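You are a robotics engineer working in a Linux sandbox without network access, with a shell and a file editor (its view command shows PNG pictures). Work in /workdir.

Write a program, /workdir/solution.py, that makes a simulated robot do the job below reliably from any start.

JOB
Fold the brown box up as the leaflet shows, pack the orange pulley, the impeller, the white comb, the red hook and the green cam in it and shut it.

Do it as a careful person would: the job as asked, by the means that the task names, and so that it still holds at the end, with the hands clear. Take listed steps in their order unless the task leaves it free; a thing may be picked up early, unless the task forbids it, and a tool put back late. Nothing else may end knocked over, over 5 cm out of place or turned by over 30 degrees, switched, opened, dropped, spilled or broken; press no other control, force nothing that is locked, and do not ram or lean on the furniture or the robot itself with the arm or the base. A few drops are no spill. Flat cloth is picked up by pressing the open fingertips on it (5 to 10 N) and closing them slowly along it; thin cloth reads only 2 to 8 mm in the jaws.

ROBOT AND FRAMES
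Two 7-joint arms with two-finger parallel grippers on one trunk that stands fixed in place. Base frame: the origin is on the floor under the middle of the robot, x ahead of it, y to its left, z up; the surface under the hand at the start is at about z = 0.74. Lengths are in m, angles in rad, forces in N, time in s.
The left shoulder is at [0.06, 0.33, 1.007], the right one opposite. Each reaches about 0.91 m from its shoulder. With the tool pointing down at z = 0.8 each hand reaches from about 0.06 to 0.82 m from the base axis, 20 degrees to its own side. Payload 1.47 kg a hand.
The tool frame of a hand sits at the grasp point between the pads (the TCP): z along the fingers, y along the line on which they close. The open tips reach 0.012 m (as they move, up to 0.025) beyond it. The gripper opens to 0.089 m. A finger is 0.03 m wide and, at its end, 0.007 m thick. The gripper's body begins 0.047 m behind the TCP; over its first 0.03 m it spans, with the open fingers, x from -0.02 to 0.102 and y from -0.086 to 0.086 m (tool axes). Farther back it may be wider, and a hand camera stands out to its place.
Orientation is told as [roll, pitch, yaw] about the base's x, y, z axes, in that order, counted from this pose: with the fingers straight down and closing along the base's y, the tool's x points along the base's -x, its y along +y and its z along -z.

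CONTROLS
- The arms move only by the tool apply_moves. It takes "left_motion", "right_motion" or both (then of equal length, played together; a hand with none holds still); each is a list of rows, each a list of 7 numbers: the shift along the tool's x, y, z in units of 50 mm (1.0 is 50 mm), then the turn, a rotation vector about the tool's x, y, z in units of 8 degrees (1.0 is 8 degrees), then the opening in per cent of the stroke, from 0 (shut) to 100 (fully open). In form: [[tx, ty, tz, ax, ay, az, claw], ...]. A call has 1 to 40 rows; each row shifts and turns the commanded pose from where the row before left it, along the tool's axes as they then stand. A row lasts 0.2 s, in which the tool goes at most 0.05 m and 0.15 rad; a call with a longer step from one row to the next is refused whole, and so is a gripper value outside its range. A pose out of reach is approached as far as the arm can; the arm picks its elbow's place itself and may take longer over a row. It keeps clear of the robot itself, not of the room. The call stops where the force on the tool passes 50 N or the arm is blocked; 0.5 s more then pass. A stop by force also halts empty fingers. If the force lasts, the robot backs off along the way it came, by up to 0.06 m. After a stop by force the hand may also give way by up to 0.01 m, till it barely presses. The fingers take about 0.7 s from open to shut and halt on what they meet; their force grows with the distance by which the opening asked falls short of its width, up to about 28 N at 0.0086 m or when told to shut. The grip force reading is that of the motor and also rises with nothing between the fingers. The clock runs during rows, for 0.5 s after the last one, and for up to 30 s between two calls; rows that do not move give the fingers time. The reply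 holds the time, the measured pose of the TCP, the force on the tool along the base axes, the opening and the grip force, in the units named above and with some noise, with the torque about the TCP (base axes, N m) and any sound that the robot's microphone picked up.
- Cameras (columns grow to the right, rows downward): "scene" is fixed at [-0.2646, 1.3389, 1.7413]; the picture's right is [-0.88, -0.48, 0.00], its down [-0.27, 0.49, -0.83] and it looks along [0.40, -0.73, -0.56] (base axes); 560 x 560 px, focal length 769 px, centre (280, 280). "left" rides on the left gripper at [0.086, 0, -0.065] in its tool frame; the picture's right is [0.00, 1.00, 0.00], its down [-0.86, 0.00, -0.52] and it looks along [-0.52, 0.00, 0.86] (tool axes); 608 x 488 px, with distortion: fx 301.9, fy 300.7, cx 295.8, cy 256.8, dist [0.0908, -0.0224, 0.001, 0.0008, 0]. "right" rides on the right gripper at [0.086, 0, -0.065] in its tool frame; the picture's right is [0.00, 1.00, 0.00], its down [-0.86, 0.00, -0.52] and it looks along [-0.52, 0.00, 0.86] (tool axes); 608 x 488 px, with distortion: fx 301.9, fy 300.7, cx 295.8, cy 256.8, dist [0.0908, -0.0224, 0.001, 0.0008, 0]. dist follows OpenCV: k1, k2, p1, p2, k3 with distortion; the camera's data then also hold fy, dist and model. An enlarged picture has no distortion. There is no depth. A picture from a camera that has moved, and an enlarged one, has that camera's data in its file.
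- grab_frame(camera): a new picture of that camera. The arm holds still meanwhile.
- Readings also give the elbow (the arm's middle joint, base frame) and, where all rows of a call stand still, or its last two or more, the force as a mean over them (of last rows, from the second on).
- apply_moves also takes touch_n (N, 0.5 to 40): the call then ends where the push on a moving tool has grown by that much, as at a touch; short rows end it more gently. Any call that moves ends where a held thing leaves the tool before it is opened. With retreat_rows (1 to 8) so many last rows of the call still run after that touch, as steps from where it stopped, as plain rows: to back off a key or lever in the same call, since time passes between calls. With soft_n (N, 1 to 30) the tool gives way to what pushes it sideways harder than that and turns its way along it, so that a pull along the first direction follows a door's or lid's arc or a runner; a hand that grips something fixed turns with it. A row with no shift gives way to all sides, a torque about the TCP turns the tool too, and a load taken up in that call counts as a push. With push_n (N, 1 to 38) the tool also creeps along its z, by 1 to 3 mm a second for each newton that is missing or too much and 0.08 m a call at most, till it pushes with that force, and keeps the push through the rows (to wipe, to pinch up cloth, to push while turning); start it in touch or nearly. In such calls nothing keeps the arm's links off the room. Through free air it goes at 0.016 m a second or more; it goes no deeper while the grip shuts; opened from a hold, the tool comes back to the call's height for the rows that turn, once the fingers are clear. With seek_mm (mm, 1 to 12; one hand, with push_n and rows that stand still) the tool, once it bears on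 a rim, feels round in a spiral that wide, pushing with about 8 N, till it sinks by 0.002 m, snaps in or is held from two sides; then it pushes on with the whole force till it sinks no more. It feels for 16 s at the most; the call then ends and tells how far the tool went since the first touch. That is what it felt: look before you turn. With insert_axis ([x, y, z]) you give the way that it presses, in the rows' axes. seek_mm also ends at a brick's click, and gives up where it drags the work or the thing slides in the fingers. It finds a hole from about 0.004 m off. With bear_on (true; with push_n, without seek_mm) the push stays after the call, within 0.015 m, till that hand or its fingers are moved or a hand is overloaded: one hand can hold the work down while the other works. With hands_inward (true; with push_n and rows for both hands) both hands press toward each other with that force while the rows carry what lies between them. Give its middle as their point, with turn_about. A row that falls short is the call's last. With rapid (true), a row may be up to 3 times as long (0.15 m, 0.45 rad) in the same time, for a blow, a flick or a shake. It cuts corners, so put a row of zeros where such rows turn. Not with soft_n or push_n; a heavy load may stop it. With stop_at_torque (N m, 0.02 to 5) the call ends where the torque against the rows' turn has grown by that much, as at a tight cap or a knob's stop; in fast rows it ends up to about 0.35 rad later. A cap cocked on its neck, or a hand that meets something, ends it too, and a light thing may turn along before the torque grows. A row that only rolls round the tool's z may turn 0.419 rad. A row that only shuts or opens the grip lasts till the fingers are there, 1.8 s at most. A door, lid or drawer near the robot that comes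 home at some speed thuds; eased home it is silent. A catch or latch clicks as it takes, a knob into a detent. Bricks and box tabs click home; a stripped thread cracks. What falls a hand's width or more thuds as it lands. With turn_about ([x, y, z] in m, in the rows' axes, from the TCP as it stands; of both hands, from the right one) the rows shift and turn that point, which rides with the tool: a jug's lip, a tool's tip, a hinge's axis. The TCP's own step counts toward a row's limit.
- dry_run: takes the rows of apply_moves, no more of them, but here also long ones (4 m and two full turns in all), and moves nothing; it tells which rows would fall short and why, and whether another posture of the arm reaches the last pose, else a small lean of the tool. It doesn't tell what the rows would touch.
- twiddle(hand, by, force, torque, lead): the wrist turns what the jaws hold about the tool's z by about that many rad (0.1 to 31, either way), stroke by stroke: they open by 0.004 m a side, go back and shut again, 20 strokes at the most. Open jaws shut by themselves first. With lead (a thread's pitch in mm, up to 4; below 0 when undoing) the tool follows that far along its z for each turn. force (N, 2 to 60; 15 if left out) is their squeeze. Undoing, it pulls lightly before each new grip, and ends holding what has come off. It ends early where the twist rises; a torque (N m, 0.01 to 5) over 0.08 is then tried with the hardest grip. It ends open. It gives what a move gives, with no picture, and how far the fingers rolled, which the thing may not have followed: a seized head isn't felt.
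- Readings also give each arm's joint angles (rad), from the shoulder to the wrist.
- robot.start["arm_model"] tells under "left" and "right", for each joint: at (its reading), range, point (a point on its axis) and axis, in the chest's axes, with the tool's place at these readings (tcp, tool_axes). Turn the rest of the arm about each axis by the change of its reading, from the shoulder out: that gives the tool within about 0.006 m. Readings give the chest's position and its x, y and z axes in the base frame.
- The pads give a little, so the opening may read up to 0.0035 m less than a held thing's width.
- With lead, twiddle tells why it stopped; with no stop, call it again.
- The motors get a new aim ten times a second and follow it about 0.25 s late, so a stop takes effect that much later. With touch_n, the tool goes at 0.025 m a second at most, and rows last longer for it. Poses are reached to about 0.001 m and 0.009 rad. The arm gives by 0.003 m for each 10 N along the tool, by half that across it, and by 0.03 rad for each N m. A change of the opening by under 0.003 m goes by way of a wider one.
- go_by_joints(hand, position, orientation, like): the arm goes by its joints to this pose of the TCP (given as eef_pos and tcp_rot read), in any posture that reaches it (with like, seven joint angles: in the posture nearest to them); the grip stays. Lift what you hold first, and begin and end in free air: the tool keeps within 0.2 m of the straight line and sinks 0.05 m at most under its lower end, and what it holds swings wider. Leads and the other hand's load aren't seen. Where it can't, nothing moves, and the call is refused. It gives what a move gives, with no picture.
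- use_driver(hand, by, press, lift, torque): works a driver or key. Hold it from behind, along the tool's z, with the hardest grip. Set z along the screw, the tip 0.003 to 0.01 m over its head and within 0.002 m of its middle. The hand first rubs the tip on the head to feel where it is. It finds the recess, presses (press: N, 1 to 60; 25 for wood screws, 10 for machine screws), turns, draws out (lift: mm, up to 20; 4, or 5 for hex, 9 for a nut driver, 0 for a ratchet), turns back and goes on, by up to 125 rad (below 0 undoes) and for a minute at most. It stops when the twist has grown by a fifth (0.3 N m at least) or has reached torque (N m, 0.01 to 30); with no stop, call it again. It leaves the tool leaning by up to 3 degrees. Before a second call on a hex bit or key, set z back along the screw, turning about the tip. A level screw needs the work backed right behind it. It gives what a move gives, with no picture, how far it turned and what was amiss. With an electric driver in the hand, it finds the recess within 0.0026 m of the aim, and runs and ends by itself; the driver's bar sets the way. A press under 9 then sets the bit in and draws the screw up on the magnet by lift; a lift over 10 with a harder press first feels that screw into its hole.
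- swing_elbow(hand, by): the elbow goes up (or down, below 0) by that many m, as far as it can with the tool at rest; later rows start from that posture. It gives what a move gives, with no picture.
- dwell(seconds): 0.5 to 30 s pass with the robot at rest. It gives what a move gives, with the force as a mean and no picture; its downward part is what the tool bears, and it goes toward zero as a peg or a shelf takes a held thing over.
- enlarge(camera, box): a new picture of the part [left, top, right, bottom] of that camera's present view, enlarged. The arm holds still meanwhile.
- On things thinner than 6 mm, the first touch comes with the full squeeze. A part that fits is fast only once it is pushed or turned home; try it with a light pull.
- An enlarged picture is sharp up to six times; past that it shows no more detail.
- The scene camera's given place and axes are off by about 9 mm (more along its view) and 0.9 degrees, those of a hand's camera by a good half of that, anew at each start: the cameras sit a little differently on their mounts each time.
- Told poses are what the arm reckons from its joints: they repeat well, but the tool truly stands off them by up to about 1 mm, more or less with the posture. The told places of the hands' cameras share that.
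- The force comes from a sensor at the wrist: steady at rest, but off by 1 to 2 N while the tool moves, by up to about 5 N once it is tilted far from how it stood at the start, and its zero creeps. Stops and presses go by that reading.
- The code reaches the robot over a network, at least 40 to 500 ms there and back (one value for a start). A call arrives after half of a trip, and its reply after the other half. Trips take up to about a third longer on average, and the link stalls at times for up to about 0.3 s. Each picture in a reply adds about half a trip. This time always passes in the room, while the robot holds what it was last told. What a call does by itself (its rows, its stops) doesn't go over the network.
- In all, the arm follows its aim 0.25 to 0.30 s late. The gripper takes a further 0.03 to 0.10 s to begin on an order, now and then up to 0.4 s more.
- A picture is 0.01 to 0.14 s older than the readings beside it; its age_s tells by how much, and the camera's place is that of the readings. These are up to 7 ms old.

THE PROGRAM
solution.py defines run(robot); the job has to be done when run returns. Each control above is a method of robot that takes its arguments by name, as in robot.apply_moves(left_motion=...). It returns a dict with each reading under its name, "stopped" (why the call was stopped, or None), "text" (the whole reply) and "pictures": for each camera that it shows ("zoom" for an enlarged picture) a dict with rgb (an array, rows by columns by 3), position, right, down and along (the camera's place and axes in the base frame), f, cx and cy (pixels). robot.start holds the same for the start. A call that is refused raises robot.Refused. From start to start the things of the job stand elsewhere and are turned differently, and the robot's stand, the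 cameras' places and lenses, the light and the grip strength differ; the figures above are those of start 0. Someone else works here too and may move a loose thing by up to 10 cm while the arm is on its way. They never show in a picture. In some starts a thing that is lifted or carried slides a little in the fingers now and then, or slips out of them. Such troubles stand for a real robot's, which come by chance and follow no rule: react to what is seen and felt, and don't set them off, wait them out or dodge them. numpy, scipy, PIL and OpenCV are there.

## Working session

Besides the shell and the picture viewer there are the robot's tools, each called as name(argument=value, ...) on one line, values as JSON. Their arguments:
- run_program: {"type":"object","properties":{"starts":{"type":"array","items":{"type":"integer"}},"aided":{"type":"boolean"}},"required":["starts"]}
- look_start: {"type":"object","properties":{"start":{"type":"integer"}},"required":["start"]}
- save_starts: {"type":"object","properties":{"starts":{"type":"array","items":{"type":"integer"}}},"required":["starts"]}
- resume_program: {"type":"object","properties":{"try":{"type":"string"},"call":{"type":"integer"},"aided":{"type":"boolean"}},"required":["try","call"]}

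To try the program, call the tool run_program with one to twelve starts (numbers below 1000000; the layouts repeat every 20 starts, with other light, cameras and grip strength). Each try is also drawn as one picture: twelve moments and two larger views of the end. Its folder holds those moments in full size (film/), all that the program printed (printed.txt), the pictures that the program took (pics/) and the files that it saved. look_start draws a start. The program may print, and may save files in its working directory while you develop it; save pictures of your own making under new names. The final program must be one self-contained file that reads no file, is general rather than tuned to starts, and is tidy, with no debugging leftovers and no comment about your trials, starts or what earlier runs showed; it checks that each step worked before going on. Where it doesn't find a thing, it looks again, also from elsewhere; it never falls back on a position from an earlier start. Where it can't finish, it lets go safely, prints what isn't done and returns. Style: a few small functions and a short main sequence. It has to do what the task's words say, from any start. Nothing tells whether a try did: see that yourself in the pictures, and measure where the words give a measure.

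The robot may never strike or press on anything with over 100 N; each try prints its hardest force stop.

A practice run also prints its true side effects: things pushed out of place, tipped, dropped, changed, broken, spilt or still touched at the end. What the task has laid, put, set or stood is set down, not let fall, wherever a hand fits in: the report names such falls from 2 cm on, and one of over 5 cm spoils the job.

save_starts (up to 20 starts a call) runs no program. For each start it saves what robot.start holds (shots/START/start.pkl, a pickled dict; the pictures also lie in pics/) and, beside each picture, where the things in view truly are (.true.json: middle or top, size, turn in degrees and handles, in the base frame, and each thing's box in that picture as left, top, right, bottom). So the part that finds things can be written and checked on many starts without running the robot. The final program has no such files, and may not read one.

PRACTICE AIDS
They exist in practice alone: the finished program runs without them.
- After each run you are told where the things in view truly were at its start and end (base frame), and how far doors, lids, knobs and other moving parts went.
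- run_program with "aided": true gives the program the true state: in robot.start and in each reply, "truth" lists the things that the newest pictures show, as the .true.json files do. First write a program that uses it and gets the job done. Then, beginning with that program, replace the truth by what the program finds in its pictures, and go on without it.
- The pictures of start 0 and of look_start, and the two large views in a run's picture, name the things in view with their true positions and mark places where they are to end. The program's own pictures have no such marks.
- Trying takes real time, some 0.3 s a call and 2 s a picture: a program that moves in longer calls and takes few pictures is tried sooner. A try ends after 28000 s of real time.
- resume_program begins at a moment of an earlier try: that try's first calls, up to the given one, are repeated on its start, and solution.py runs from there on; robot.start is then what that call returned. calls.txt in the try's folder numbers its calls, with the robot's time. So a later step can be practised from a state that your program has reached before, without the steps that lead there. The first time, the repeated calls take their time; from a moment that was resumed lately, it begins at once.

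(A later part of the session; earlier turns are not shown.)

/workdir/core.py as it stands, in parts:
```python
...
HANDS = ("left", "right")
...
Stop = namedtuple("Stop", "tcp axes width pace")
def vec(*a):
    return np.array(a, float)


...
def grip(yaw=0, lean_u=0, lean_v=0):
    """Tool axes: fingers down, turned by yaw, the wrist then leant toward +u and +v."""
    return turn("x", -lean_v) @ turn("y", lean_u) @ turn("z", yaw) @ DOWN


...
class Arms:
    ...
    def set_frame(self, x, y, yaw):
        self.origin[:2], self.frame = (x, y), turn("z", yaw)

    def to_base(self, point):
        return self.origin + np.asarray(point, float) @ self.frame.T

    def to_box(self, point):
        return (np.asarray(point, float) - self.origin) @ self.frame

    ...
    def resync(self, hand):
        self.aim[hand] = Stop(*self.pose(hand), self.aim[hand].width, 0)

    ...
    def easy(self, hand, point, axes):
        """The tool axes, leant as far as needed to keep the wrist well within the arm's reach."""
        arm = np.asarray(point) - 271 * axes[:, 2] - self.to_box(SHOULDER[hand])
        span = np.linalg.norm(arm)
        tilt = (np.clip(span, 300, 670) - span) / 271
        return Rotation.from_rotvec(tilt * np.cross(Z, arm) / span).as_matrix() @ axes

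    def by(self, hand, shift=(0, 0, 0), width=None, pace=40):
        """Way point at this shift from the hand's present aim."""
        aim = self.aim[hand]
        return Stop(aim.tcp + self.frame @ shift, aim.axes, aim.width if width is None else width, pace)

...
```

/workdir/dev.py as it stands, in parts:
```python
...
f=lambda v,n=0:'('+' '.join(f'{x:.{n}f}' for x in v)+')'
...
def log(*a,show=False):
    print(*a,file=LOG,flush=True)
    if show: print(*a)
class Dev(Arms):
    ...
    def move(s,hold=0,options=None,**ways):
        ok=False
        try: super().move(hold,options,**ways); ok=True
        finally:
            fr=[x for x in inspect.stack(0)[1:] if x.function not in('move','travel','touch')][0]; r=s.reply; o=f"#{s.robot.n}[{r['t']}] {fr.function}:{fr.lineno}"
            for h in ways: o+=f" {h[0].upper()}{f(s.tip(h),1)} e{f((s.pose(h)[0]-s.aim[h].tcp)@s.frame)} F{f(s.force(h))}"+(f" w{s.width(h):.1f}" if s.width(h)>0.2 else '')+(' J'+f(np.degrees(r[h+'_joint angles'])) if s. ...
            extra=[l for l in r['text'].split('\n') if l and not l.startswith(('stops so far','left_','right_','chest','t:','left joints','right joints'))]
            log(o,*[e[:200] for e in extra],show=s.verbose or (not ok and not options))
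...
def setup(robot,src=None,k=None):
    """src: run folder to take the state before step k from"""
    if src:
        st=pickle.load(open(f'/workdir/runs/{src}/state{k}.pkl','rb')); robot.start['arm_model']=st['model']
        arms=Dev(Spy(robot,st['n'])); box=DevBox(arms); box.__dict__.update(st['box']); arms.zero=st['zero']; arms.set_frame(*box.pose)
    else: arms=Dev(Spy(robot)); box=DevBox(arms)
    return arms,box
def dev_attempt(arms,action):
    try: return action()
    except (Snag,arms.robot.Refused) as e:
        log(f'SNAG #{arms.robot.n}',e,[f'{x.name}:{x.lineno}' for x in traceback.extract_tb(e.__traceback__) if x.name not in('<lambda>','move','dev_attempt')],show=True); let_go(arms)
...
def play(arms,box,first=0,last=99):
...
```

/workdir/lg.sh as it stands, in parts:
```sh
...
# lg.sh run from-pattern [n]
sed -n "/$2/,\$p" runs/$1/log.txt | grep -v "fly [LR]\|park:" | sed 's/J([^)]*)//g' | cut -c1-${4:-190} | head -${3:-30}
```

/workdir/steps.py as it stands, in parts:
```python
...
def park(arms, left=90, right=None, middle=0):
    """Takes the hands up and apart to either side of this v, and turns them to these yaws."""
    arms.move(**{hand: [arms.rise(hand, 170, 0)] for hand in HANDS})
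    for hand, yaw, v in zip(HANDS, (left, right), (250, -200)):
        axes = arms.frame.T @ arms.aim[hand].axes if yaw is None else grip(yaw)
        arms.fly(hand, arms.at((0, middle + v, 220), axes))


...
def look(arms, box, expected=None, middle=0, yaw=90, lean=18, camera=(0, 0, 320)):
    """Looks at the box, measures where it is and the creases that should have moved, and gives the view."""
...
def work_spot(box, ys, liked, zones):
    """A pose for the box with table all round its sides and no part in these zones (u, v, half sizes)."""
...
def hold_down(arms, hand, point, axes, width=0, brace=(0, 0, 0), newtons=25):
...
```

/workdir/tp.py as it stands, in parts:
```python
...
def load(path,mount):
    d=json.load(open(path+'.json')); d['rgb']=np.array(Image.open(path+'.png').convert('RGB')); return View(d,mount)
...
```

```bash
cd /workdir && grep -n -A18 "^def drag_blank" old/steps7.py old/steps6.py | cut -c1-200; for r in 066_start0 066_start6 066_start9 066_start13 066_start16 066_start19; do echo == $r; sed -n '/STEP 1/,/STEP 2/p' runs/$r/log.txt | grep -E "FIT|drag_blank|SNAG|TABLE" | sed 's/J([^)]*)//g' | cut -c1-200 | head -12; done
```

```text
old/steps7.py:81:def drag_blank(arms, box, goal):
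old/steps7.py-82-    """Drags the blank under a finger of each hand, turning a little beyond the goal since the fingers slip."""
old/steps7.py-83-    spots = {"left": (vec(55, 122, 0), grip(180, 0, 15)), "right": (-165 * V, grip(180, 0, -15))}
old/steps7.py-84-    park(arms, 180, 180)
old/steps7.py-85-    ways, holds = {hand: [] for hand in HANDS}, {}
old/steps7.py-86-    for hand, (spot, axes) in spots.items():
old/steps7.py-87-        hold_down(arms, hand, spot, arms.easy(hand, spot, axes), newtons=10)
old/steps7.py-88-        holds[hand] = arms.to_box(arms.aim[hand].tcp), arms.frame.T @ arms.aim[hand].axes
old/steps7.py-89-    for pose in np.linspace(box.pose, goal - (0, 0, 0.2 * box.pose[2]), 5)[1:]:
old/steps7.py-90-        arms.set_frame(*pose)
old/steps7.py-91-        for hand, (tcp, axes) in holds.items():
old/steps7.py-92-            ways[hand].append(Stop(arms.to_base(tcp), arms.frame @ axes, 0, 10))
old/steps7.py-93-    arms.move(**ways)
old/steps7.py-94-    arms.move(**{hand: [arms.by(hand, 16 * Z, pace=6)] for hand in HANDS})
old/steps7.py-95-
old/steps7.py-96-
old/steps7.py-97-def drag_tray(arms, box, goal):
old/steps7.py-98-    wall, axes = vec(0, -78, 30), grip(180)
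old/steps7.py-99-    park(arms, right=180)
== 066_start0
#21[50.0] drag_blank:93 L(40.4 121.5 4.1) e(0 0 0) F(-0 -0 2)  R(24.2 -171.9 4.5) e(0 0 0) F(0 -0 0)  stopped in row 12 (left hand): the force on the tool passed its limit at 50 N (the readings are fr
SNAG #21 a move was cut short ['fold_side:165', 'square_blank:107', 'bring:75', 'drag_blank:93']
   FIT #28 0.08 [452.9 114.7  32.9] side--16 ear---10 ear-+95 | true (1 -16 1) 9 0 
   FIT #28 0.26 [464.7 119.8   9.6] side-8 ear--0 ear-+-374 | true (1 -16 1) 9 0 
   FIT #28 0.12 [434.8 131.3  22.9] side-98 ear---10 ear-+31 | true (1 -16 1) 9 0 
   FIT #28 0.16 [465.2 121.1  20. ] side--14 ear--0 ear-+-15 | true (1 -16 1) 9 0 
   FIT #28 1.00 [453.9 164.    8.5] side--2 ear---2 ear-+2 | true (-1 0 1) 9 0 
#36[84.3] drag_blank:93 L(54.2 121.4 3.3) e(1 -1 4) F(-4 -0 11)  R(2.3 -166.0 3.4) e(4 -0 5) F(2 -2 6) 
#37[85.7] drag_blank:94 L(53.1 122.0 15.1) e(-0 -0 -0) F(0 0 0)  R(-2.5 -165.8 14.8) e(-1 0 1) F(0 0 -1) 
   FIT #42 1.00 [457.4 175.8   1.4]  | true (-0 0 2) 2 0 
   FIT #59 1.00 [457.4 176.    1.7] side-85 ear---10 ear-+-11 | true (-0 0 1) 2 0 lbe-10 lfe-10 ls84
   FIT #273 1.00 [455.   56.    0.1] base-0 back38 | true (-1 -0 1) 0 0 bw38 fw90 lbe85 llw96 lf64 rbe85 rlw96 wt82
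== 066_start6
#21[51.3] drag_blank:93 L(55.5 120.1 3.4) e(2 -2 5) F(2 -3 9)  R(-0.1 -167.5 3.1) e(1 -1 3) F(-4 -5 12) 
#22[52.5] drag_blank:94 L(52.8 122.4 15.5) e(-0 1 1) F(-0 -0 0)  R(-1.3 -166.4 14.3) e(-1 0 -1) F(-0 0 -0) 
   FIT #27 1.00 [413.3 167.2  -0.2]  | true (1 2 2) 0 0 
#35[74.9] drag_blank:93 L(55.9 120.5 3.4) e(2 -1 4) F(2 -3 7)  R(1.8 -166.9 3.5) e(3 -1 5) F(2 -4 9) 
#36[76.2] drag_blank:94 L(52.5 121.8 14.6) e(-1 -0 -1) F(-0 0 -0)  R(-2.4 -166.4 14.8) e(-1 -0 0) F(-0 1 0) 
   FIT #41 1.00 [405.7 178.6   0.1]  | true (0 1 2) 0 0 
   FIT #58 1.00 [405.5 178.6   0.2] side-84 ear---9 ear-+-9 | true (1 1 1) 0 0 lbe-9 lfe-9 ls83
   FIT #232 1.00 [404.2  47.2   0.2] base-0 back38 | true (1 2 1) 0 0 bw38 fw90 lbe86 llw96 lf64 rbe85 rlw95 wt82
   FIT #253 1.00 [403.7  47.2   0.2]  | true (1 2 1) 0 0 bw38 lbe86 llw96 ls89 lf64 rbe85 rlw95 wt82
   FIT #274 1.00 [404.2  46.9   0.2]  | true (1 2 1) 0 0 bw38 lbe86 llw96 lf64 rbe85 rlw95 rs89 wt82
   FIT #295 1.00 [404.3  47.    0.2]  | true (1 2 1) 0 0 bw38 lbe86 llw96 ls89 lf64 rbe85 rlw95 wt82
   FIT #316 1.00 [404.1  47.2   0.2]  | true (1 2 1) 0 0 bw38 lbe86 llw96 ls89 lf64 rbe85 rlw95 wt82
== 066_start9
#21[45.4] drag_blank:93 L(53.7 122.0 3.5) e(0 -0 4) F(-1 -4 10)  R(-0.1 -165.5 3.7) e(1 1 4) F(-1 -4 10) 
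#22[47.5] drag_blank:94 L(53.3 122.5 16.5) e(0 0 1) F(-0 0 0)  R(-1.0 -166.8 16.2) e(0 -1 0) F(-0 0 0) 
   FIT #27 0.99 [403.5 166.    0.7]  | true (-2 -1 2) 1 0 
#35[70.8] drag_blank:93 L(54.3 120.4 3.6) e(1 -2 4) F(-1 -3 7)  R(0.6 -167.3 3.6) e(2 -1 5) F(1 -4 8) 
#36[72.1] drag_blank:94 L(53.2 122.0 16.6) e(-0 -0 1) F(0 0 0)  R(-2.9 -166.1 14.3) e(-1 0 -0) F(1 -0 -1) 
   FIT #41 0.99 [404.3 178.2   0.1]  | true (-1 -1 2) 0 0 
   FIT #58 0.98 [403.6 178.1   0.3] side-84 ear---11 ear-+-11 | true (-1 -1 1) 0 0 lbe-10 lfe-10 ls84
   FIT #236 1.00 [406.8  54.5   0.2] base-0 back38 | true (-1 -1 1) 0 0 bw38 fw90 lbe85 llw96 lf62 rbe85 rlw95 wt82
   FIT #257 1.00 [406.7  54.6   0.2]  | true (-1 -2 1) 0 0 bw38 fw90 lbe85 llw96 lf62 rbe85 rlw95 wt82
   FIT #278 1.00 [406.8  55.    0.2]  | true (-1 -2 1) 0 0 bw38 lbe85 llw96 ls89 lf62 rbe85 rlw95 wt82
   FIT #299 1.00 [407.   53.8   0.2]  | true (-1 -2 1) 0 0 bw38 fw90 lbe85 llw96 lf62 rbe85 rlw95 wt82
   FIT #320 1.00 [407.1  53.9   0.2]  | true (-1 -2 1) 0 0 bw38 lbe85 llw96 lf62 rbe85 rlw95 rs89 wt82
== 066_start13
#21[46.4] drag_blank:93 L(52.8 124.6 3.3) e(-1 2 4) F(-4 1 10)  R(2.3 -165.0 3.5) e(4 0 6) F(3 -1 8) 
#22[47.6] drag_blank:94 L(52.9 122.9 15.9) e(-1 0 0) F(-0 -0 0)  R(-2.3 -165.2 13.7) e(-0 0 0) F(-0 -0 0) 
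   FIT #27 1.00 [465.4 173.9   4.3]  | true (2 1 1) 4 0 
#35[70.5] drag_blank:93 L(54.8 121.5 3.3) e(2 -1 4) F(-1 0 7)  R(3.6 -166.7 3.4) e(5 -1 5) F(4 -1 7) 
#36[71.8] drag_blank:94 L(53.2 121.8 14.6) e(0 -0 -0) F(-0 0 -0)  R(-1.6 -166.6 14.1) e(0 -1 -0) F(-0 0 0) 
   FIT #41 1.00 [459.6 176.9   2. ]  | true (2 1 2) 2 0 
   FIT #58 1.00 [458.8 177.2   1.9] side-85 ear---11 ear-+-12 | true (2 1 1) 2 0 lbe-11 lfe-11 ls84
== 066_start16
#21[49.1] drag_blank:93 L(53.0 121.6 3.4) e(-0 -1 4) F(-4 -2 10)  R(1.2 -167.3 3.1) e(3 -2 5) F(1 -4 8) 
#22[50.5] drag_blank:94 L(53.2 122.3 15.0) e(-0 -0 -0) F(-0 -0 0)  R(-1.8 -165.8 14.3) e(0 -0 0) F(-0 -0 0) 
   FIT #27 1.00 [500.6 173.6  -0.1]  | true (-1 1 2) 0 0 
   FIT #44 1.00 [500.5 173.7   0.3] side-85 ear---10 ear-+-10 | true (0 1 1) 0 0 lbe-9 lfe-10 ls83
== 066_start19
#21[46.7] drag_blank:93 L(56.3 123.7 3.5) e(3 2 4) F(2 1 6)  R(3.4 -165.1 3.8) e(5 1 5) F(4 -2 9) 
#22[48.1] drag_blank:94 L(52.7 122.9 15.9) e(-1 1 1) F(-0 -1 -0)  R(-2.3 -166.1 14.0) e(-1 0 -0) F(0 0 -0) 
   FIT #27 1.00 [413.  179.3   1.7]  | true (1 -0 2) 2 0 
#35[74.1] drag_blank:93 L(55.6 122.3 3.4) e(2 0 4) F(0 1 8)  R(2.3 -166.8 3.5) e(4 -1 5) F(2 -2 9) 
#36[75.5] drag_blank:94 L(52.5 121.5 15.8) e(-1 -0 0) F(-0 -0 0)  R(-1.9 -166.4 14.5) e(-0 -0 -0) F(-0 -0 -0) 
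   FIT #41 1.00 [407.3 179.7   0.9]  | true (1 0 2) 1 0 
   FIT #58 1.00 [406.2 179.9   0.9] side-85 ear---10 ear-+-11 | true (1 0 1) 1 0 lbe-10 lfe-10 ls84
   FIT #232 0.99 [405.5  75.7  -0.3] base-1 back39 | true (1 0 1) 0 0 bw38 fw90 lbe86 llw97 lf63 rbe85 rlw96 wt82
   FIT #253 0.99 [405.1  76.   -0.3]  | true (1 0 1) 0 0 bw38 lbe86 llw97 ls89 lf63 rbe85 rlw96 wt82
   FIT #263 1.00 [405.7 103.5  -0.2]  | true (1 0 1) 0 0 bw38 lbe86 llw97 ls89 lf63 rbe85 rlw96 wt82
   FIT #284 1.00 [405.8 103.8  -0.2]  | true (1 0 1) 0 0 bw38 lbe86 llw97 ls89 lf63 rbe85 rlw96 wt82
   FIT #305 1.00 [405.6 103.7  -0.2]  | true (1 0 1) 0 0 bw38 lbe86 llw97 ls89 lf63 rbe85 rlw96 wt82
```

```bash
cd /workdir && for r in 070_start1 070_start3 070_start5 070_start8; do echo == $r; grep -E "TABLE" runs/$r/log.txt; sed -n '/STEP 0/,/STEP 2/p' runs/$r/log.txt | grep -E "FIT|drag_blank|SNAG|hold_down" | sed 's/J([^)]*)//g' | cut -c1-180 | head -16; done
```

```text
== 070_start1
TABLE (193 559)
   FIT #13 1.00 [344.7 199.5   8. ]  | true (0 -1 1) 8 0 
#17[38.7] hold_down:112 L(49.5 45.1 14.1) e(-0 0 0) F(0 0 0) 
#18[40.5] hold_down:115 L(49.8 44.6 3.3) e(1 -1 3) F(-1 1 8) 
#19[43.0] hold_down:112 R(-0.9 -165.6 13.5) e(-1 -1 -0) F(0 -0 -0) 
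#20[45.0] hold_down:115 R(-0.7 -165.6 3.1) e(1 1 4) F(-1 -1 7) 
#21[47.3] drag_blank:93 L(47.5 44.1 3.2) e(-1 -1 3) F(-5 -2 10)  R(-0.4 -167.4 3.3) e(1 -1 5) F(-0 -4 10) 
#22[48.8] drag_blank:94 L(48.3 45.3 16.5) e(-0 0 1) F(-0 -0 -0)  R(-2.1 -166.6 14.7) e(-0 -0 -0) F(-0 0 0) 
   FIT #27 1.00 [370.6 220.1   0.7]  | true (-1 -0 2) 1 0 
#31[68.4] hold_down:112 L(44.0 0.3 13.8) e(-1 0 -0) F(-0 -1 -0) 
#32[70.6] hold_down:115 L(44.4 0.2 3.6) e(5 0 9) F(-0 1 20) 
   FIT #45 1.00 [369.7 219.9   0.9] side-86 ear---11 ear-+-11 | true (0 0 1) 1 0 lbe-11 lfe-11 ls84
== 070_start3
TABLE (240 559)
   FIT #13 0.99 [452.9 187.  -34.8]  | true (0 0 1) -35 0 
#17[34.6] hold_down:112 L(48.9 45.2 13.2) e(-1 0 -1) F(-0 -0 0) 
#18[36.5] hold_down:115 L(49.0 45.0 3.3) e(1 0 4) F(-1 -1 6) 
#19[39.0] hold_down:112 R(-0.5 -166.8 13.5) e(-1 -2 -0) F(0 0 0) 
#20[40.9] hold_down:115 R(0.5 -165.4 3.6) e(1 2 5) F(0 -0 7) 
#21[42.7] drag_blank:93 L(99.3 9.2 4.4) e(0 0 0) F(-0 0 0)  R(-45.9 -149.5 4.6) e(0 0 0) F(-1 -1 2)  stopped in row 6 (right hand): the force on the tool passed its limit at 50 N (
SNAG #21 a move was cut short ['fold_side:171', 'square_blank:107', 'bring:75', 'drag_blank:93']
   FIT #28 0.96 [446.5 188.2 -30.1] side--1 ear--1 ear-+0 | true (-1 0 1) -30 0 
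#32[63.4] hold_down:112 L(48.4 44.4 13.5) e(-1 -1 -0) F(0 0 -0) 
#33[65.3] hold_down:115 L(50.3 45.1 3.4) e(2 1 4) F(-2 -1 8) 
#34[67.8] hold_down:112 R(0.3 -164.9 13.9) e(0 0 -0) F(-0 -0 0) 
#35[69.7] hold_down:115 R(0.1 -165.2 3.5) e(0 2 5) F(0 -1 7) 
#36[72.2] drag_blank:93 L(51.8 44.1 3.7) e(3 -0 5) F(3 -1 5)  R(-1.1 -165.6 3.7) e(-1 1 5) F(-5 -0 10) 
#37[73.6] drag_blank:94 L(48.5 44.9 15.7) e(0 0 1) F(-0 -0 -0)  R(-0.3 -167.7 14.8) e(0 -1 0) F(0 -0 0) 
   FIT #42 0.51 [433.2 215.6 -16.2]  | true (24 3 2) -16 0 
   FIT #42 1.00 [427.5 195.5 -16.1]  | true (-1 0 2) -16 0 
== 070_start5
TABLE (242 458)
   FIT #13 1.00 [384.4  46.3  15.1]  | true (-0 1 1) 15 0 
#17[41.7] hold_down:112 L(49.8 44.5 13.7) e(-0 -0 -0) F(-0 1 0) 
#18[43.5] hold_down:115 L(50.2 44.5 3.7) e(2 -1 4) F(-1 -0 9) 
#19[46.1] hold_down:112 R(-0.2 -166.3 14.1) e(-0 -1 0) F(0 -0 0) 
#20[48.0] hold_down:115 R(0.3 -165.5 3.5) e(2 -0 4) F(-1 -1 10) 
#21[49.1] drag_blank:93 L(22.5 -68.0 5.0) e(0 0 0) F(-1 -1 3)  R(36.1 -282.2 4.7) e(0 0 0) F(-2 -1 4) w14.1  stopped in row 3 (right hand): the force on the tool passed its limit a
SNAG #21 a move was cut short ['fold_side:171', 'square_blank:107', 'bring:75', 'drag_blank:93']
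   FIT #28 1.00 [386.5  51.9  14. ] side-64 ear---10 ear-+-4 | true (2 2 2) 14 0 
#32[71.2] hold_down:112 L(50.6 44.1 14.0) e(1 -1 0) F(-0 -0 0) 
#33[73.0] hold_down:115 L(49.9 44.7 4.0) e(1 -1 5) F(-1 -0 10) 
#34[75.4] hold_down:112 R(-1.0 -165.2 13.7) e(-1 -0 -0) F(0 -0 -0) 
#35[77.2] hold_down:115 R(0.6 -164.6 3.5) e(2 1 4) F(-3 0 10) 
#36[78.4] drag_blank:93 L(24.7 -62.0 4.7) e(0 0 0) F(0 -1 1)  R(34.8 -277.7 4.3) e(0 0 0) F(-1 0 2)  stopped in row 4 (right hand): the force on the tool passed its limit at 50 N (
SNAG #36 a move was cut short ['fold_side:171', 'square_blank:107', 'bring:75', 'drag_blank:93']
   FIT #43 1.00 [389.7  59.3  13.1] side--5 ear---10 ear-+4 | true (3 1 2) 13 0 
#47[99.8] hold_down:112 L(48.1 45.2 13.5) e(-2 0 -0) F(0 0 -0) 
== 070_start8
TABLE (291 508)
   FIT #13 1.00 [545.7 173.2   1. ]  | true (-1 1 1) 1 0 
#17[33.3] hold_down:112 L(49.6 44.1 14.2) e(-0 -1 0) F(-0 0 -0) 
#18[35.1] hold_down:115 L(49.3 45.4 3.0) e(1 -0 5) F(0 -1 7) 
#19[37.6] hold_down:112 R(0.4 -164.8 14.4) e(0 0 0) F(-0 0 1) 
#20[39.4] hold_down:115 R(-0.4 -165.1 3.2) e(1 1 6) F(-1 -0 8) 
#21[41.9] drag_blank:93 L(81.8 42.7 3.7) e(0 0 0) F(-1 1 2)  R(33.4 -172.9 4.1) e(0 0 0) F(-1 -1 3)  stopped in row 10 (right hand): the force on the tool passed its limit at 50 N 
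SNAG #21 a move was cut short ['fold_side:171', 'square_blank:107', 'bring:75', 'drag_blank:93']
   FIT #28 1.00 [505.  182.7   0. ] side--2 ear--2 ear-+2 | true (-1 0 2) 0 0 
#32[62.0] hold_down:112 L(50.8 45.0 13.8) e(1 0 -0) F(-0 0 -0) 
#33[63.8] hold_down:115 L(49.8 45.2 3.1) e(2 -0 5) F(-1 0 7) 
#34[66.2] hold_down:112 R(-1.7 -165.4 14.8) e(-2 -0 1) F(1 -0 0) 
#35[68.1] hold_down:115 R(0.2 -164.9 3.1) e(2 1 5) F(1 1 6) 
#37[71.4] drag_blank:93 L(52.4 45.7 3.2) e(4 0 5) F(3 0 7)  R(3.8 -166.9 3.0) e(6 -1 8) F(4 -1 8) 
#38[72.6] drag_blank:94 L(47.9 45.9 14.1) e(-0 1 -0) F(-0 0 -0)  R(-2.6 -166.7 11.3) e(-0 -0 -0) F(-0 -0 -0) 
   FIT #43 1.00 [467.6 189.1  -0.5]  | true (-2 1 2) 0 0 
#47[89.0] hold_down:112 L(49.7 45.0 13.7) e(-0 0 -0) F(0 -0 0) 
```

```bash
cd /workdir && for r in 070_start5 070_start3 070_start8 070_start2 070_start7 070_start13; do echo == $r; grep -E "^#(19|20|21)\[" runs/$r/log.txt | cut -c1-420; done; sed -n 19,23p runs/070_start5/calls.txt | cut -c1-300; ls runs/070_start5/pics | head -20
```

```text
== 070_start5
#19[46.1] hold_down:112 R(-0.2 -166.3 14.1) e(-0 -1 0) F(0 -0 0) J(25 12 0 139 30 30 -15)
#20[48.0] hold_down:115 R(0.3 -165.5 3.5) e(2 -0 4) F(-1 -1 10) J(25 13 1 139 32 28 -17)
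#21[49.1] drag_blank:93 L(22.5 -68.0 5.0) e(0 0 0) F(-1 -1 3) J(19 11 11 146 37 16 8) R(36.1 -282.2 4.7) e(0 0 0) F(-2 -1 4) w14.1 J(26 13 1 139 32 27 -14) stopped in row 3 (right hand): the force on the tool passed its limit at 50 N (the readings are from after the stop); the commanded pose is now the measured one
== 070_start3
#19[39.0] hold_down:112 R(-0.5 -166.8 13.5) e(-1 -2 -0) F(0 0 0) J(51 15 1 140 3 10 84)
#20[40.9] hold_down:115 R(0.5 -165.4 3.6) e(1 2 5) F(0 -0 7) J(50 17 1 140 3 8 84)
#21[42.7] drag_blank:93 L(99.3 9.2 4.4) e(0 0 0) F(-0 0 0) J(-12 21 21 129 12 35 -23) R(-45.9 -149.5 4.6) e(0 0 0) F(-1 -1 2) J(33 18 14 139 7 10 61) stopped in row 6 (right hand): the force on the tool passed its limit at 50 N (the readings are from after the stop); the commanded pose is now the measured one
== 070_start8
#19[37.6] hold_down:112 R(0.4 -164.8 14.4) e(0 0 0) F(-0 0 1) J(26 34 5 106 19 34 14)
#20[39.4] hold_down:115 R(-0.4 -165.1 3.2) e(1 1 6) F(-1 -0 8) J(26 35 6 107 19 32 14)
#21[41.9] drag_blank:93 L(81.8 42.7 3.7) e(0 0 0) F(-1 1 2) J(-6 22 13 127 20 31 -11) R(33.4 -172.9 4.1) e(0 0 0) F(-1 -1 3) J(30 28 7 119 20 26 17) stopped in row 10 (right hand): the force on the tool passed its limit at 50 N (the readings are from after the stop); the commanded pose is now the measured one
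== 070_start2
#19[39.3] hold_down:112 R(0.0 -165.0 15.1) e(0 0 1) F(-1 0 0) J(36 9 2 144 34 20 8)
#20[41.3] hold_down:115 R(0.6 -165.0 3.6) e(2 1 4) F(-0 -1 9) J(36 12 3 144 37 18 5)
#21[42.6] drag_blank:93 L(65.9 -10.4 4.2) e(0 0 0) F(0 -0 2) J(7 11 12 144 32 23 -13) R(11.6 -220.8 4.9) e(0 0 0) F(-1 -4 7) J(37 12 3 143 35 18 8) stopped in row 4 (right hand): the force on the tool passed its limit at 50 N (the readings are from after the stop); the commanded pose is now the measured one
== 070_start7
#19[40.0] hold_down:112 R(0.7 -165.4 14.2) e(1 -0 0) F(-0 0 -0) J(35 9 -0 148 34 13 29)
#20[41.8] hold_down:115 R(-0.1 -165.2 3.5) e(1 1 4) F(-1 -2 9) J(34 11 2 147 39 10 25)
#21[45.7] drag_blank:93 L(64.0 1.1 4.7) e(0 0 0) F(-1 -1 2) J(-12 22 24 130 15 28 -6) R(-17.4 -196.9 4.0) e(0 0 0) F(-1 -0 4) J(33 21 3 129 28 22 13) stopped in row 17 (right hand): the force on the tool passed its limit at 50 N (the readings are from after the stop); the commanded pose is now the measured one
== 070_start13
#19[40.0] hold_down:112 R(0.4 -165.8 14.6) e(0 -1 1) F(0 -0 0) J(26 37 6 100 17 44 -8)
#20[41.9] hold_down:115 R(0.2 -165.1 3.3) e(2 0 6) F(-1 -0 8) J(26 38 6 100 17 42 -9)
#21[45.0] drag_blank:93 L(48.1 47.8 3.1) e(-0 2 4) F(-3 1 10) J(-4 19 12 131 22 32 -17) R(3.0 -165.0 4.0) e(5 0 6) F(5 -2 8) J(37 22 3 129 27 19 21)
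19 46.1 s apply_moves
20 48.0 s apply_moves
21 49.1 s apply_moves
22 51.5 s apply_moves
23 54.7 s apply_moves
000_left.json
000_left.png
000_right.json
000_right.png
000_scene.json
000_scene.png
004_right.json
004_right.png
006_left.json
006_left.png
009_left.json
009_left.png
011_left.json
011_left.png
014_right.json
014_right.png
016_right.json
016_right.png
036_left.json
036_left.png
```

```bash
cd /workdir && python3 - <<'E'
import json,glob
for s in range(20):
    T={}
    for c in ('scene','left','right'):
        for fn in glob.glob(f'shots/{s}/pics/*{c}.true.json')+glob.glob(f'shots/{s}/*{c}.true.json'):
            d=json.load(open(fn)); d=d if isinstance(d,list) else d.get('things',d)
            for t in d: T[t['name']]=t
    b=T.get('brown box'); print(s,[round(1000*x) for x in b['centre'][:2]],round(b['yaw']))
E
cat > solution.py <<'E'
import sys; sys.path.insert(0,'/workdir')
from dev import *
def drag(arms, box, goal, lean=0, pace=10, newtons=10, push=None, lspot=(45,200,0)):
    spots = {"left": (vec(*lspot), grip(180, 0, lean)), "right": (-165 * V, grip(180, 0, -lean))}
    park(arms, 180, 180)
    ways, holds = {hand: [] for hand in HANDS}, {}
    for hand, (spot, axes) in spots.items():
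        hold_down(arms, hand, spot, arms.easy(hand, spot, axes), newtons=newtons)
        holds[hand] = arms.to_box(arms.aim[hand].tcp), arms.frame.T @ arms.aim[hand].axes
    for pose in np.linspace(box.pose, goal, 5)[1:]:
        arms.set_frame(*pose)
        for hand, (tcp, axes) in holds.items():
            ways[hand].append(Stop(arms.to_base(tcp), arms.frame @ axes, 0, pace))
    arms.move(options={'push_n':push} if push else None, **ways)
    if push:
        for h in HANDS: arms.resync(h)
    arms.move(**{hand: [arms.by(hand, 16 * Z, pace=6)] for hand in HANDS})
def run(robot):
    arms,box=setup(robot); play(arms,box,0,0)
    home=box.pose.copy()
    zones = [(0, -97, 87, 97), (0, 0, 140, 138), (0, -212, 35, 20), (0, 0, 178, 20)]
    goal=work_spot(box, range(170, 241, 5), 180, zones); print(f(home),f(goal))
    for var in (dict(),dict(pace=5),dict(push=8),dict(lean=15)):
        for g in (goal,home):
            p=box.pose.copy(); log('VAR',var)
            dev_attempt(arms,lambda:drag(arms,box,g,**var)); box.pose=g.copy(); look(arms,box)
            print(var,'wanted',f(g-p),'miss',f(box.pose-g))
E
```

```text
0 [451, 135] 33
1 [345, 199] 8
2 [393, 109] -2
3 [453, 187] -35
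4 [388, 153] -24
5 [384, 47] 15
6 [407, 40] -26
7 [488, 58] -26
8 [545, 174] 1
9 [364, 45] -5
10 [400, 180] 1
11 [378, 123] 18
12 [484, 125] 2
13 [464, 165] 27
14 [465, 85] 6
15 [429, 127] 30
16 [469, 123] 17
17 [333, 153] 7
18 [367, 132] -18
19 [440, 177] 5
```

run_program(starts=[5,3,2,7], aided=true)

```text
start 5: the program ran to its end; ended at 236 s after 129 calls; force stops 2, the hardest at 50 N; side effects: none; picture: runs/072_start5/film.png
truly, at the start (base frame, m): brown box middle [0.384, 0.047, 0.741], turned 15.0 degrees; orange pulley middle [0.296, -0.266, 0.748], turned 58.0 degrees; brown box inside top [0.383, 0.049, 0.743], turned 15.0 degrees; impeller middle [0.511, -0.22, 0.748], turned -35.0 degrees; white comb middle [0.424, -0.206, 0.748], turned -9.0 degrees; red hook middle [0.627, -0.237, 0.748], turned 1.0 degrees; green cam middle [0.597, -0.088, 0.748], turned 41.0 degrees; red plug middle [0.483, -0.441, 0.745], turned -90.0 degrees; brown box right side middle [0.493, 0.076, 0.741], turned to -0.0 degrees (shut 90.0, open 0.0); red plug middle [0.483, -0.489, 0.745], turned -90.0 degrees; yellow plug middle [0.483, -0.374, 0.745], turned -90.0 degrees; yellow plug middle [0.483, -0.326, 0.745], turned -90.0 degrees; brown box right front ear middle [0.521, -0.028, 0.741], turned to -0.0 degrees (shut 90.0, open 0.0); brown box right back ear middle [0.465, 0.18, 0.741], turned to 0.0 degrees (shut 90.0, open 0.0); brown box front wall middle [0.412, -0.057, 0.741], turned to -0.0 degrees (shut 90.0, open 0.0); red lead middle [0.374, -0.465, 0.743]
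truly, at the end (base frame, m): brown box middle [0.389, 0.055, 0.742], turned 14.0 degrees; orange pulley middle [0.296, -0.266, 0.748], turned 58.0 degrees; brown box inside top [0.388, 0.057, 0.743], turned 14.0 degrees; impeller middle [0.511, -0.22, 0.748], turned -35.0 degrees; white comb middle [0.424, -0.206, 0.748], turned -9.0 degrees; red hook middle [0.627, -0.237, 0.748], turned 1.0 degrees; green cam middle [0.597, -0.088, 0.748], turned 41.0 degrees; brown box back wall middle [0.363, 0.16, 0.741], turned to 0.0 degrees (shut 90.0, open 0.0); brown box inner wall middle [0.428, -0.108, 0.741], turned to 0.1 degrees (shut 90.0, open 0.0); brown box wall top middle [0.421, -0.079, 0.742], turned to -0.1 degrees (shut 90.0, open 0.0); brown box left back ear middle [0.254, 0.133, 0.742], turned to 0.1 degrees (shut 90.0, open 0.0); brown box left side middle [0.279, 0.029, 0.742], turned to 0.2 degrees (shut 90.0, open 0.0); brown box front wall middle [0.414, -0.05, 0.742], turned to 0.0 degrees (shut 90.0, open 0.0); brown box right back ear middle [0.473, 0.186, 0.742], turned to 0.1 degrees (shut 90.0, open 0.0); brown box right side middle [0.499, 0.082, 0.742], turned to 0.2 degrees (shut 90.0, open 0.0); brown box lid middle [0.339, 0.261, 0.741], turned to -0.0 degrees (shut 90.0, open 0.0)
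truly, parts that move: brown box right side turns from 90 (shut) to 0 (open) degrees: -0 at the start, -0 to 0.2 on the way, 0.2 at the end; brown box right front ear turns from 90 (shut) to 0 (open) degrees: -0 at the start, -0 to 0.1 on the way, 0.1 at the end; brown box right back ear turns from 90 (shut) to 0 (open) degrees: 0 at the start, 0 to 0.1 on the way, 0.1 at the end; brown box front wall turns from 90 (shut) to 0 (open) degrees: -0 at the start, -0.1 to -0 on the way, 0 at the end; brown box back wall turns from 90 (shut) to 0 (open) degrees: -0 at the start, -0.1 to -0 on the way, 0 at the end; brown box wall top turns from 90 (shut) to 0 (open) degrees: -0 at the start, -0.2 to -0 on the way, -0.1 at the end; brown box inner wall turns from 90 (shut) to 0 (open) degrees: -0 at the start, -0 to 0.3 on the way, 0.1 at the end; brown box left side turns from 90 (shut) to 0 (open) degrees: -0 at the start, -0 to 0.2 on the way, 0.2 at the end
(385 46 15) (405 180 0)
{} wanted (21 134 -15) miss (-7 -19 3)
{} wanted (-14 -115 13) miss (7 28 -4)
{'pace': 5} wanted (14 106 -11) miss (-1 -13 2)
{'pace': 5} wanted (-20 -121 13) miss (7 30 -5)
SNAG #77 a move was cut short ['drag:14']
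{'push': 8} wanted (14 104 -10) miss (-12 -87 9)
{'push': 8} wanted (-9 -46 6) miss (3 11 -2)
#108[200.1] drag:14 L(-3.9 111.5 4.5) e(0 0 0) F(-0 1 2) J(18 2 -15 155 38 25 -23) R(16.2 -257.6 4.3) e(0 0 0) F(0 0 1) J(28 14 3 139 32 25 -7) stopped in row 6 (right hand): the force on the tool passed its limit at 50 N (the readings are from after the stop); the commanded pose is now the measured one
SNAG #108 a move was cut short ['drag:14']
{'lean': 15} wanted (18 123 -13) miss (-12 -100 11)
{'lean': 15} wanted (-9 -34 5) miss (2 7 -1)

start 3: the program ran to its end; ended at 247 s after 127 calls; force stops 0; side effects: none; picture: runs/072_start3/film.png
truly, at the start (base frame, m): brown box middle [0.453, 0.187, 0.741], turned -35.0 degrees; orange pulley middle [0.31, -0.036, 0.748], turned 169.0 degrees; brown box inside top [0.454, 0.189, 0.743], turned -35.0 degrees; impeller middle [0.592, -0.048, 0.748], turned -154.0 degrees; white comb middle [0.404, -0.088, 0.748], turned -32.0 degrees; red hook middle [0.522, -0.156, 0.748], turned -174.0 degrees; green cam middle [0.616, 0.067, 0.748], turned 45.0 degrees; yellow plug middle [0.484, -0.226, 0.745], turned -90.0 degrees; yellow lead middle [0.374, -0.25, 0.743]; yellow plug middle [0.484, -0.274, 0.745], turned -90.0 degrees; brown box left side middle [0.36, 0.251, 0.741], turned to -0.0 degrees (shut 90.0, open 0.0); brown box left back ear middle [0.421, 0.34, 0.741], turned to 0.0 degrees (shut 90.0, open 0.0); brown box right front ear middle [0.485, 0.035, 0.741], turned to -0.0 degrees (shut 90.0, open 0.0); brown box back wall middle [0.514, 0.276, 0.741], turned to -0.0 degrees (shut 90.0, open 0.0); brown box left front ear middle [0.299, 0.163, 0.741], turned to -0.0 degrees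 (shut 90.0, open 0.0); brown box front wall middle [0.391, 0.098, 0.741], turned to -0.0 degrees (shut 90.0, open 0.0)
truly, at the end (base frame, m): brown box middle [0.441, 0.195, 0.742], turned -27.0 degrees; orange pulley middle [0.31, -0.036, 0.748], turned 169.0 degrees; brown box inside top [0.442, 0.196, 0.743], turned -27.0 degrees; impeller middle [0.592, -0.048, 0.748], turned -154.0 degrees; white comb middle [0.404, -0.088, 0.748], turned -32.0 degrees; red hook middle [0.522, -0.156, 0.748], turned -174.0 degrees; green cam middle [0.616, 0.067, 0.748], turned 45.0 degrees; brown box back wall middle [0.491, 0.291, 0.742], turned to -0.0 degrees (shut 90.0, open 0.0); brown box inner wall middle [0.365, 0.045, 0.741], turned to 0.1 degrees (shut 90.0, open 0.0); brown box right back ear middle [0.591, 0.238, 0.742], turned to 0.0 degrees (shut 90.0, open 0.0); brown box wall top middle [0.378, 0.072, 0.742], turned to -0.1 degrees (shut 90.0, open 0.0); brown box right side middle [0.542, 0.143, 0.742], turned to 0.0 degrees (shut 90.0, open 0.0); brown box front wall middle [0.392, 0.098, 0.742], turned to 0.0 degrees (shut 90.0, open 0.0); brown box left back ear middle [0.39, 0.342, 0.742], turned to 0.0 degrees (shut 90.0, open 0.0); brown box left side middle [0.341, 0.246, 0.742], turned to 0.1 degrees (shut 90.0, open 0.0); brown box lid middle [0.538, 0.382, 0.741], turned to 0.0 degrees (shut 90.0, open 0.0)
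truly, parts that move: brown box left side turns from 90 (shut) to 0 (open) degrees: -0 at the start, -0 to 0.1 on the way, 0.1 at the end; brown box left back ear turns from 90 (shut) to 0 (open) degrees: 0 at the start, 0 to 0 on the way, 0 at the end; brown box right front ear turns from 90 (shut) to 0 (open) degrees: -0 at the start, -0 to -0 on the way, 0 at the end; brown box back wall turns from 90 (shut) to 0 (open) degrees: -0 at the start, -0 to -0 on the way, -0 at the end; brown box left front ear turns from 90 (shut) to 0 (open) degrees: -0 at the start, -0 to 0.1 on the way, 0.1 at the end; brown box front wall turns from 90 (shut) to 0 (open) degrees: -0 at the start, -0 to -0 on the way, 0 at the end; brown box wall top turns from 90 (shut) to 0 (open) degrees: -0 at the start, -0.1 to -0 on the way, -0.1 at the end; brown box inner wall turns from 90 (shut) to 0 (open) degrees: -0 at the start, -0 to 0.2 on the way, 0.1 at the end
(453 187 -35) (403 190 0)
{} wanted (-50 3 35) miss (33 4 -18)
{} wanted (16 -7 -17) miss (-8 6 7)
{'pace': 5} wanted (-41 -3 28) miss (27 3 -15)
{'pace': 5} wanted (22 -6 -20) miss (-9 7 7)
{'push': 8} wanted (-41 -4 28) miss (23 4 -14)
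{'push': 8} wanted (27 -7 -21) miss (-13 10 8)
{'lean': 15} wanted (-36 -7 26) miss (19 4 -11)
{'lean': 15} wanted (31 -7 -24) miss (-11 8 7)

start 2: the program ran to its end; ended at 221 s after 126 calls; force stops 0; side effects: none; picture: runs/072_start2/film.png
truly, at the start (base frame, m): brown box middle [0.393, 0.109, 0.741], turned -2.0 degrees; orange pulley middle [0.243, -0.071, 0.748], turned 82.0 degrees; brown box inside top [0.393, 0.111, 0.743], turned -2.0 degrees; impeller middle [0.341, -0.149, 0.748], turned -36.0 degrees; white comb middle [0.573, -0.081, 0.748], turned 126.0 degrees; red hook middle [0.26, -0.201, 0.748], turned 37.0 degrees; green cam middle [0.546, -0.144, 0.748], turned -4.0 degrees; brown box right side middle [0.506, 0.106, 0.741], turned to -0.0 degrees (shut 90.0, open 0.0); brown box right front ear middle [0.503, -0.001, 0.741], turned to -0.0 degrees (shut 90.0, open 0.0); brown box front wall middle [0.39, 0.001, 0.741], turned to -0.0 degrees (shut 90.0, open 0.0); brown box right back ear middle [0.509, 0.214, 0.741], turned to 0.0 degrees (shut 90.0, open 0.0); brown box back wall middle [0.396, 0.218, 0.741], turned to -0.0 degrees (shut 90.0, open 0.0); brown box wall top middle [0.389, -0.029, 0.741], turned to -0.0 degrees (shut 90.0, open 0.0); brown box inner wall middle [0.388, -0.058, 0.741], turned to -0.0 degrees (shut 90.0, open 0.0); brown box left side middle [0.28, 0.113, 0.741], turned to -0.0 degrees (shut 90.0, open 0.0); brown box left front ear middle [0.277, 0.005, 0.741], turned to -0.0 degrees (shut 90.0, open 0.0)
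truly, at the end (base frame, m): brown box middle [0.393, 0.121, 0.742], turned -2.0 degrees; orange pulley middle [0.243, -0.071, 0.748], turned 82.0 degrees; brown box inside top [0.393, 0.123, 0.743], turned -2.0 degrees; impeller middle [0.341, -0.149, 0.748], turned -36.0 degrees; red hook middle [0.26, -0.201, 0.748], turned 37.0 degrees; brown box back wall middle [0.396, 0.23, 0.742], turned to -0.0 degrees (shut 90.0, open 0.0); brown box inner wall middle [0.388, -0.046, 0.741], turned to 0.0 degrees (shut 90.0, open 0.0); brown box wall top middle [0.389, -0.017, 0.742], turned to -0.0 degrees (shut 90.0, open 0.0); brown box right side middle [0.506, 0.118, 0.742], turned to 0.2 degrees (shut 90.0, open 0.0); brown box left side middle [0.28, 0.125, 0.742], turned to 0.0 degrees (shut 90.0, open 0.0); brown box right back ear middle [0.509, 0.226, 0.742], turned to 0.0 degrees (shut 90.0, open 0.0); brown box left back ear middle [0.283, 0.232, 0.742], turned to 0.0 degrees (shut 90.0, open 0.0); brown box front wall middle [0.39, 0.013, 0.742], turned to -0.0 degrees (shut 90.0, open 0.0); brown box lid middle [0.399, 0.333, 0.741], turned to 0.0 degrees (shut 90.0, open 0.0); brown box right front ear middle [0.503, 0.011, 0.742], turned to 0.1 degrees (shut 90.0, open 0.0); brown box left front ear middle [0.277, 0.017, 0.742], turned to 0.0 degrees (shut 90.0, open 0.0)
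truly, parts that move: brown box right side turns from 90 (shut) to 0 (open) degrees: -0 at the start, -0 to 0.2 on the way, 0.2 at the end; brown box right front ear turns from 90 (shut) to 0 (open) degrees: -0 at the start, -0 to 0.1 on the way, 0.1 at the end; brown box front wall turns from 90 (shut) to 0 (open) degrees: -0 at the start, -0 to -0 on the way, -0 at the end; brown box right back ear turns from 90 (shut) to 0 (open) degrees: 0 at the start, 0 to 0 on the way, 0 at the end; brown box back wall turns from 90 (shut) to 0 (open) degrees: -0 at the start, -0 to -0 on the way, -0 at the end; brown box wall top turns from 90 (shut) to 0 (open) degrees: -0 at the start, -0.2 to -0 on the way, -0 at the end; brown box inner wall turns from 90 (shut) to 0 (open) degrees: -0 at the start, -0 to 0.2 on the way, 0 at the end; brown box left side turns from 90 (shut) to 0 (open) degrees: -0 at the start, -0 to -0 on the way, 0 at the end
(394 109 -2) (375 180 0)
{} wanted (-19 71 2) miss (6 -11 -1)
{} wanted (13 -59 -1) miss (-1 12 0)
{'pace': 5} wanted (-17 59 1) miss (5 -7 -1)
{'pace': 5} wanted (14 -64 -0) miss (-1 13 0)
{'push': 8} wanted (-18 57 1) miss (6 -8 -1)
{'push': 8} wanted (13 -63 -1) miss (-1 15 0)
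{'lean': 15} wanted (-18 56 1) miss (5 -7 -0)
{'lean': 15} wanted (14 -64 -1) miss (-0 12 0)

start 7: the program ran to its end; ended at 243 s after 126 calls; force stops 0; side effects: none; picture: runs/072_start7/film.png
truly, at the start (base frame, m): brown box middle [0.488, 0.058, 0.741], turned -26.0 degrees; orange pulley middle [0.452, -0.194, 0.748], turned -76.0 degrees; brown box inside top [0.489, 0.059, 0.743], turned -26.0 degrees; impeller middle [0.594, -0.224, 0.748], turned -89.0 degrees; white comb middle [0.693, -0.187, 0.748], turned 117.0 degrees; red hook middle [0.614, -0.134, 0.748], turned 87.0 degrees; green cam middle [0.673, -0.047, 0.748], turned 143.0 degrees; yellow plug middle [0.534, -0.326, 0.745], turned -90.0 degrees; yellow plug middle [0.534, -0.374, 0.745], turned -90.0 degrees; yellow lead middle [0.424, -0.35, 0.743]; red plug middle [0.534, -0.441, 0.745], turned -90.0 degrees; red lead middle [0.425, -0.465, 0.743]; red plug middle [0.534, -0.489, 0.745], turned -90.0 degrees; brown box left side middle [0.387, 0.108, 0.741], turned to -0.0 degrees (shut 90.0, open 0.0); brown box left front ear middle [0.339, 0.011, 0.741], turned to -0.0 degrees (shut 90.0, open 0.0); brown box left back ear middle [0.434, 0.204, 0.741], turned to 0.0 degrees (shut 90.0, open 0.0)
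truly, at the end (base frame, m): brown box middle [0.491, 0.081, 0.742], turned -21.0 degrees; orange pulley middle [0.452, -0.194, 0.748], turned -76.0 degrees; brown box inside top [0.492, 0.082, 0.743], turned -21.0 degrees; impeller middle [0.594, -0.224, 0.748], turned -89.0 degrees; white comb middle [0.693, -0.187, 0.748], turned 117.0 degrees; red hook middle [0.614, -0.134, 0.748], turned 87.0 degrees; green cam middle [0.673, -0.047, 0.748], turned 143.0 degrees; brown box back wall middle [0.53, 0.182, 0.741], turned to -0.0 degrees (shut 90.0, open 0.0); brown box inner wall middle [0.431, -0.076, 0.742], turned to -0.0 degrees (shut 90.0, open 0.0); brown box right side middle [0.597, 0.04, 0.742], turned to 0.1 degrees (shut 90.0, open 0.0); brown box wall top middle [0.441, -0.048, 0.742], turned to -0.0 degrees (shut 90.0, open 0.0); brown box right back ear middle [0.635, 0.14, 0.742], turned to 0.0 degrees (shut 90.0, open 0.0); brown box left side middle [0.386, 0.122, 0.742], turned to 0.2 degrees (shut 90.0, open 0.0); brown box left back ear middle [0.425, 0.222, 0.742], turned to 0.1 degrees (shut 90.0, open 0.0); brown box front wall middle [0.452, -0.02, 0.742], turned to 0.0 degrees (shut 90.0, open 0.0); brown box lid middle [0.567, 0.278, 0.741], turned to 0.0 degrees (shut 90.0, open 0.0)
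truly, parts that move: brown box left side turns from 90 (shut) to 0 (open) degrees: -0 at the start, -0 to 0.2 on the way, 0.2 at the end; brown box left front ear turns from 90 (shut) to 0 (open) degrees: -0 at the start, -0 to -0 on the way, 0 at the end; brown box left back ear turns from 90 (shut) to 0 (open) degrees: 0 at the start, 0 to 0.1 on the way, 0.1 at the end; brown box inner wall turns from 90 (shut) to 0 (open) degrees: -0 at the start, -0 to 0.2 on the way, -0 at the end; brown box wall top turns from 90 (shut) to 0 (open) degrees: -0 at the start, -0.2 to -0 on the way, -0 at the end; brown box front wall turns from 90 (shut) to 0 (open) degrees: -0 at the start, -0 to -0 on the way, 0 at the end; brown box right front ear turns from 90 (shut) to 0 (open) degrees: -0 at the start, -0 to -0 on the way, 0 at the end; brown box back wall turns from 90 (shut) to 0 (open) degrees: -0 at the start, -0 to -0 on the way, -0 at the end
(489 57 -26) (454 180 0)
{} wanted (-35 123 26) miss (22 -19 -9)
{} wanted (12 -104 -17) miss (4 27 4)
{'pace': 5} wanted (-38 96 22) miss (19 -16 -8)
{'pace': 5} wanted (16 -107 -19) miss (4 28 5)
{'push': 8} wanted (-38 94 21) miss (18 -16 -7)
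{'push': 8} wanted (16 -107 -19) miss (2 30 6)
{'lean': 15} wanted (-36 92 21) miss (15 -14 -6)
{'lean': 15} wanted (20 -109 -20) miss (3 22 5)
```

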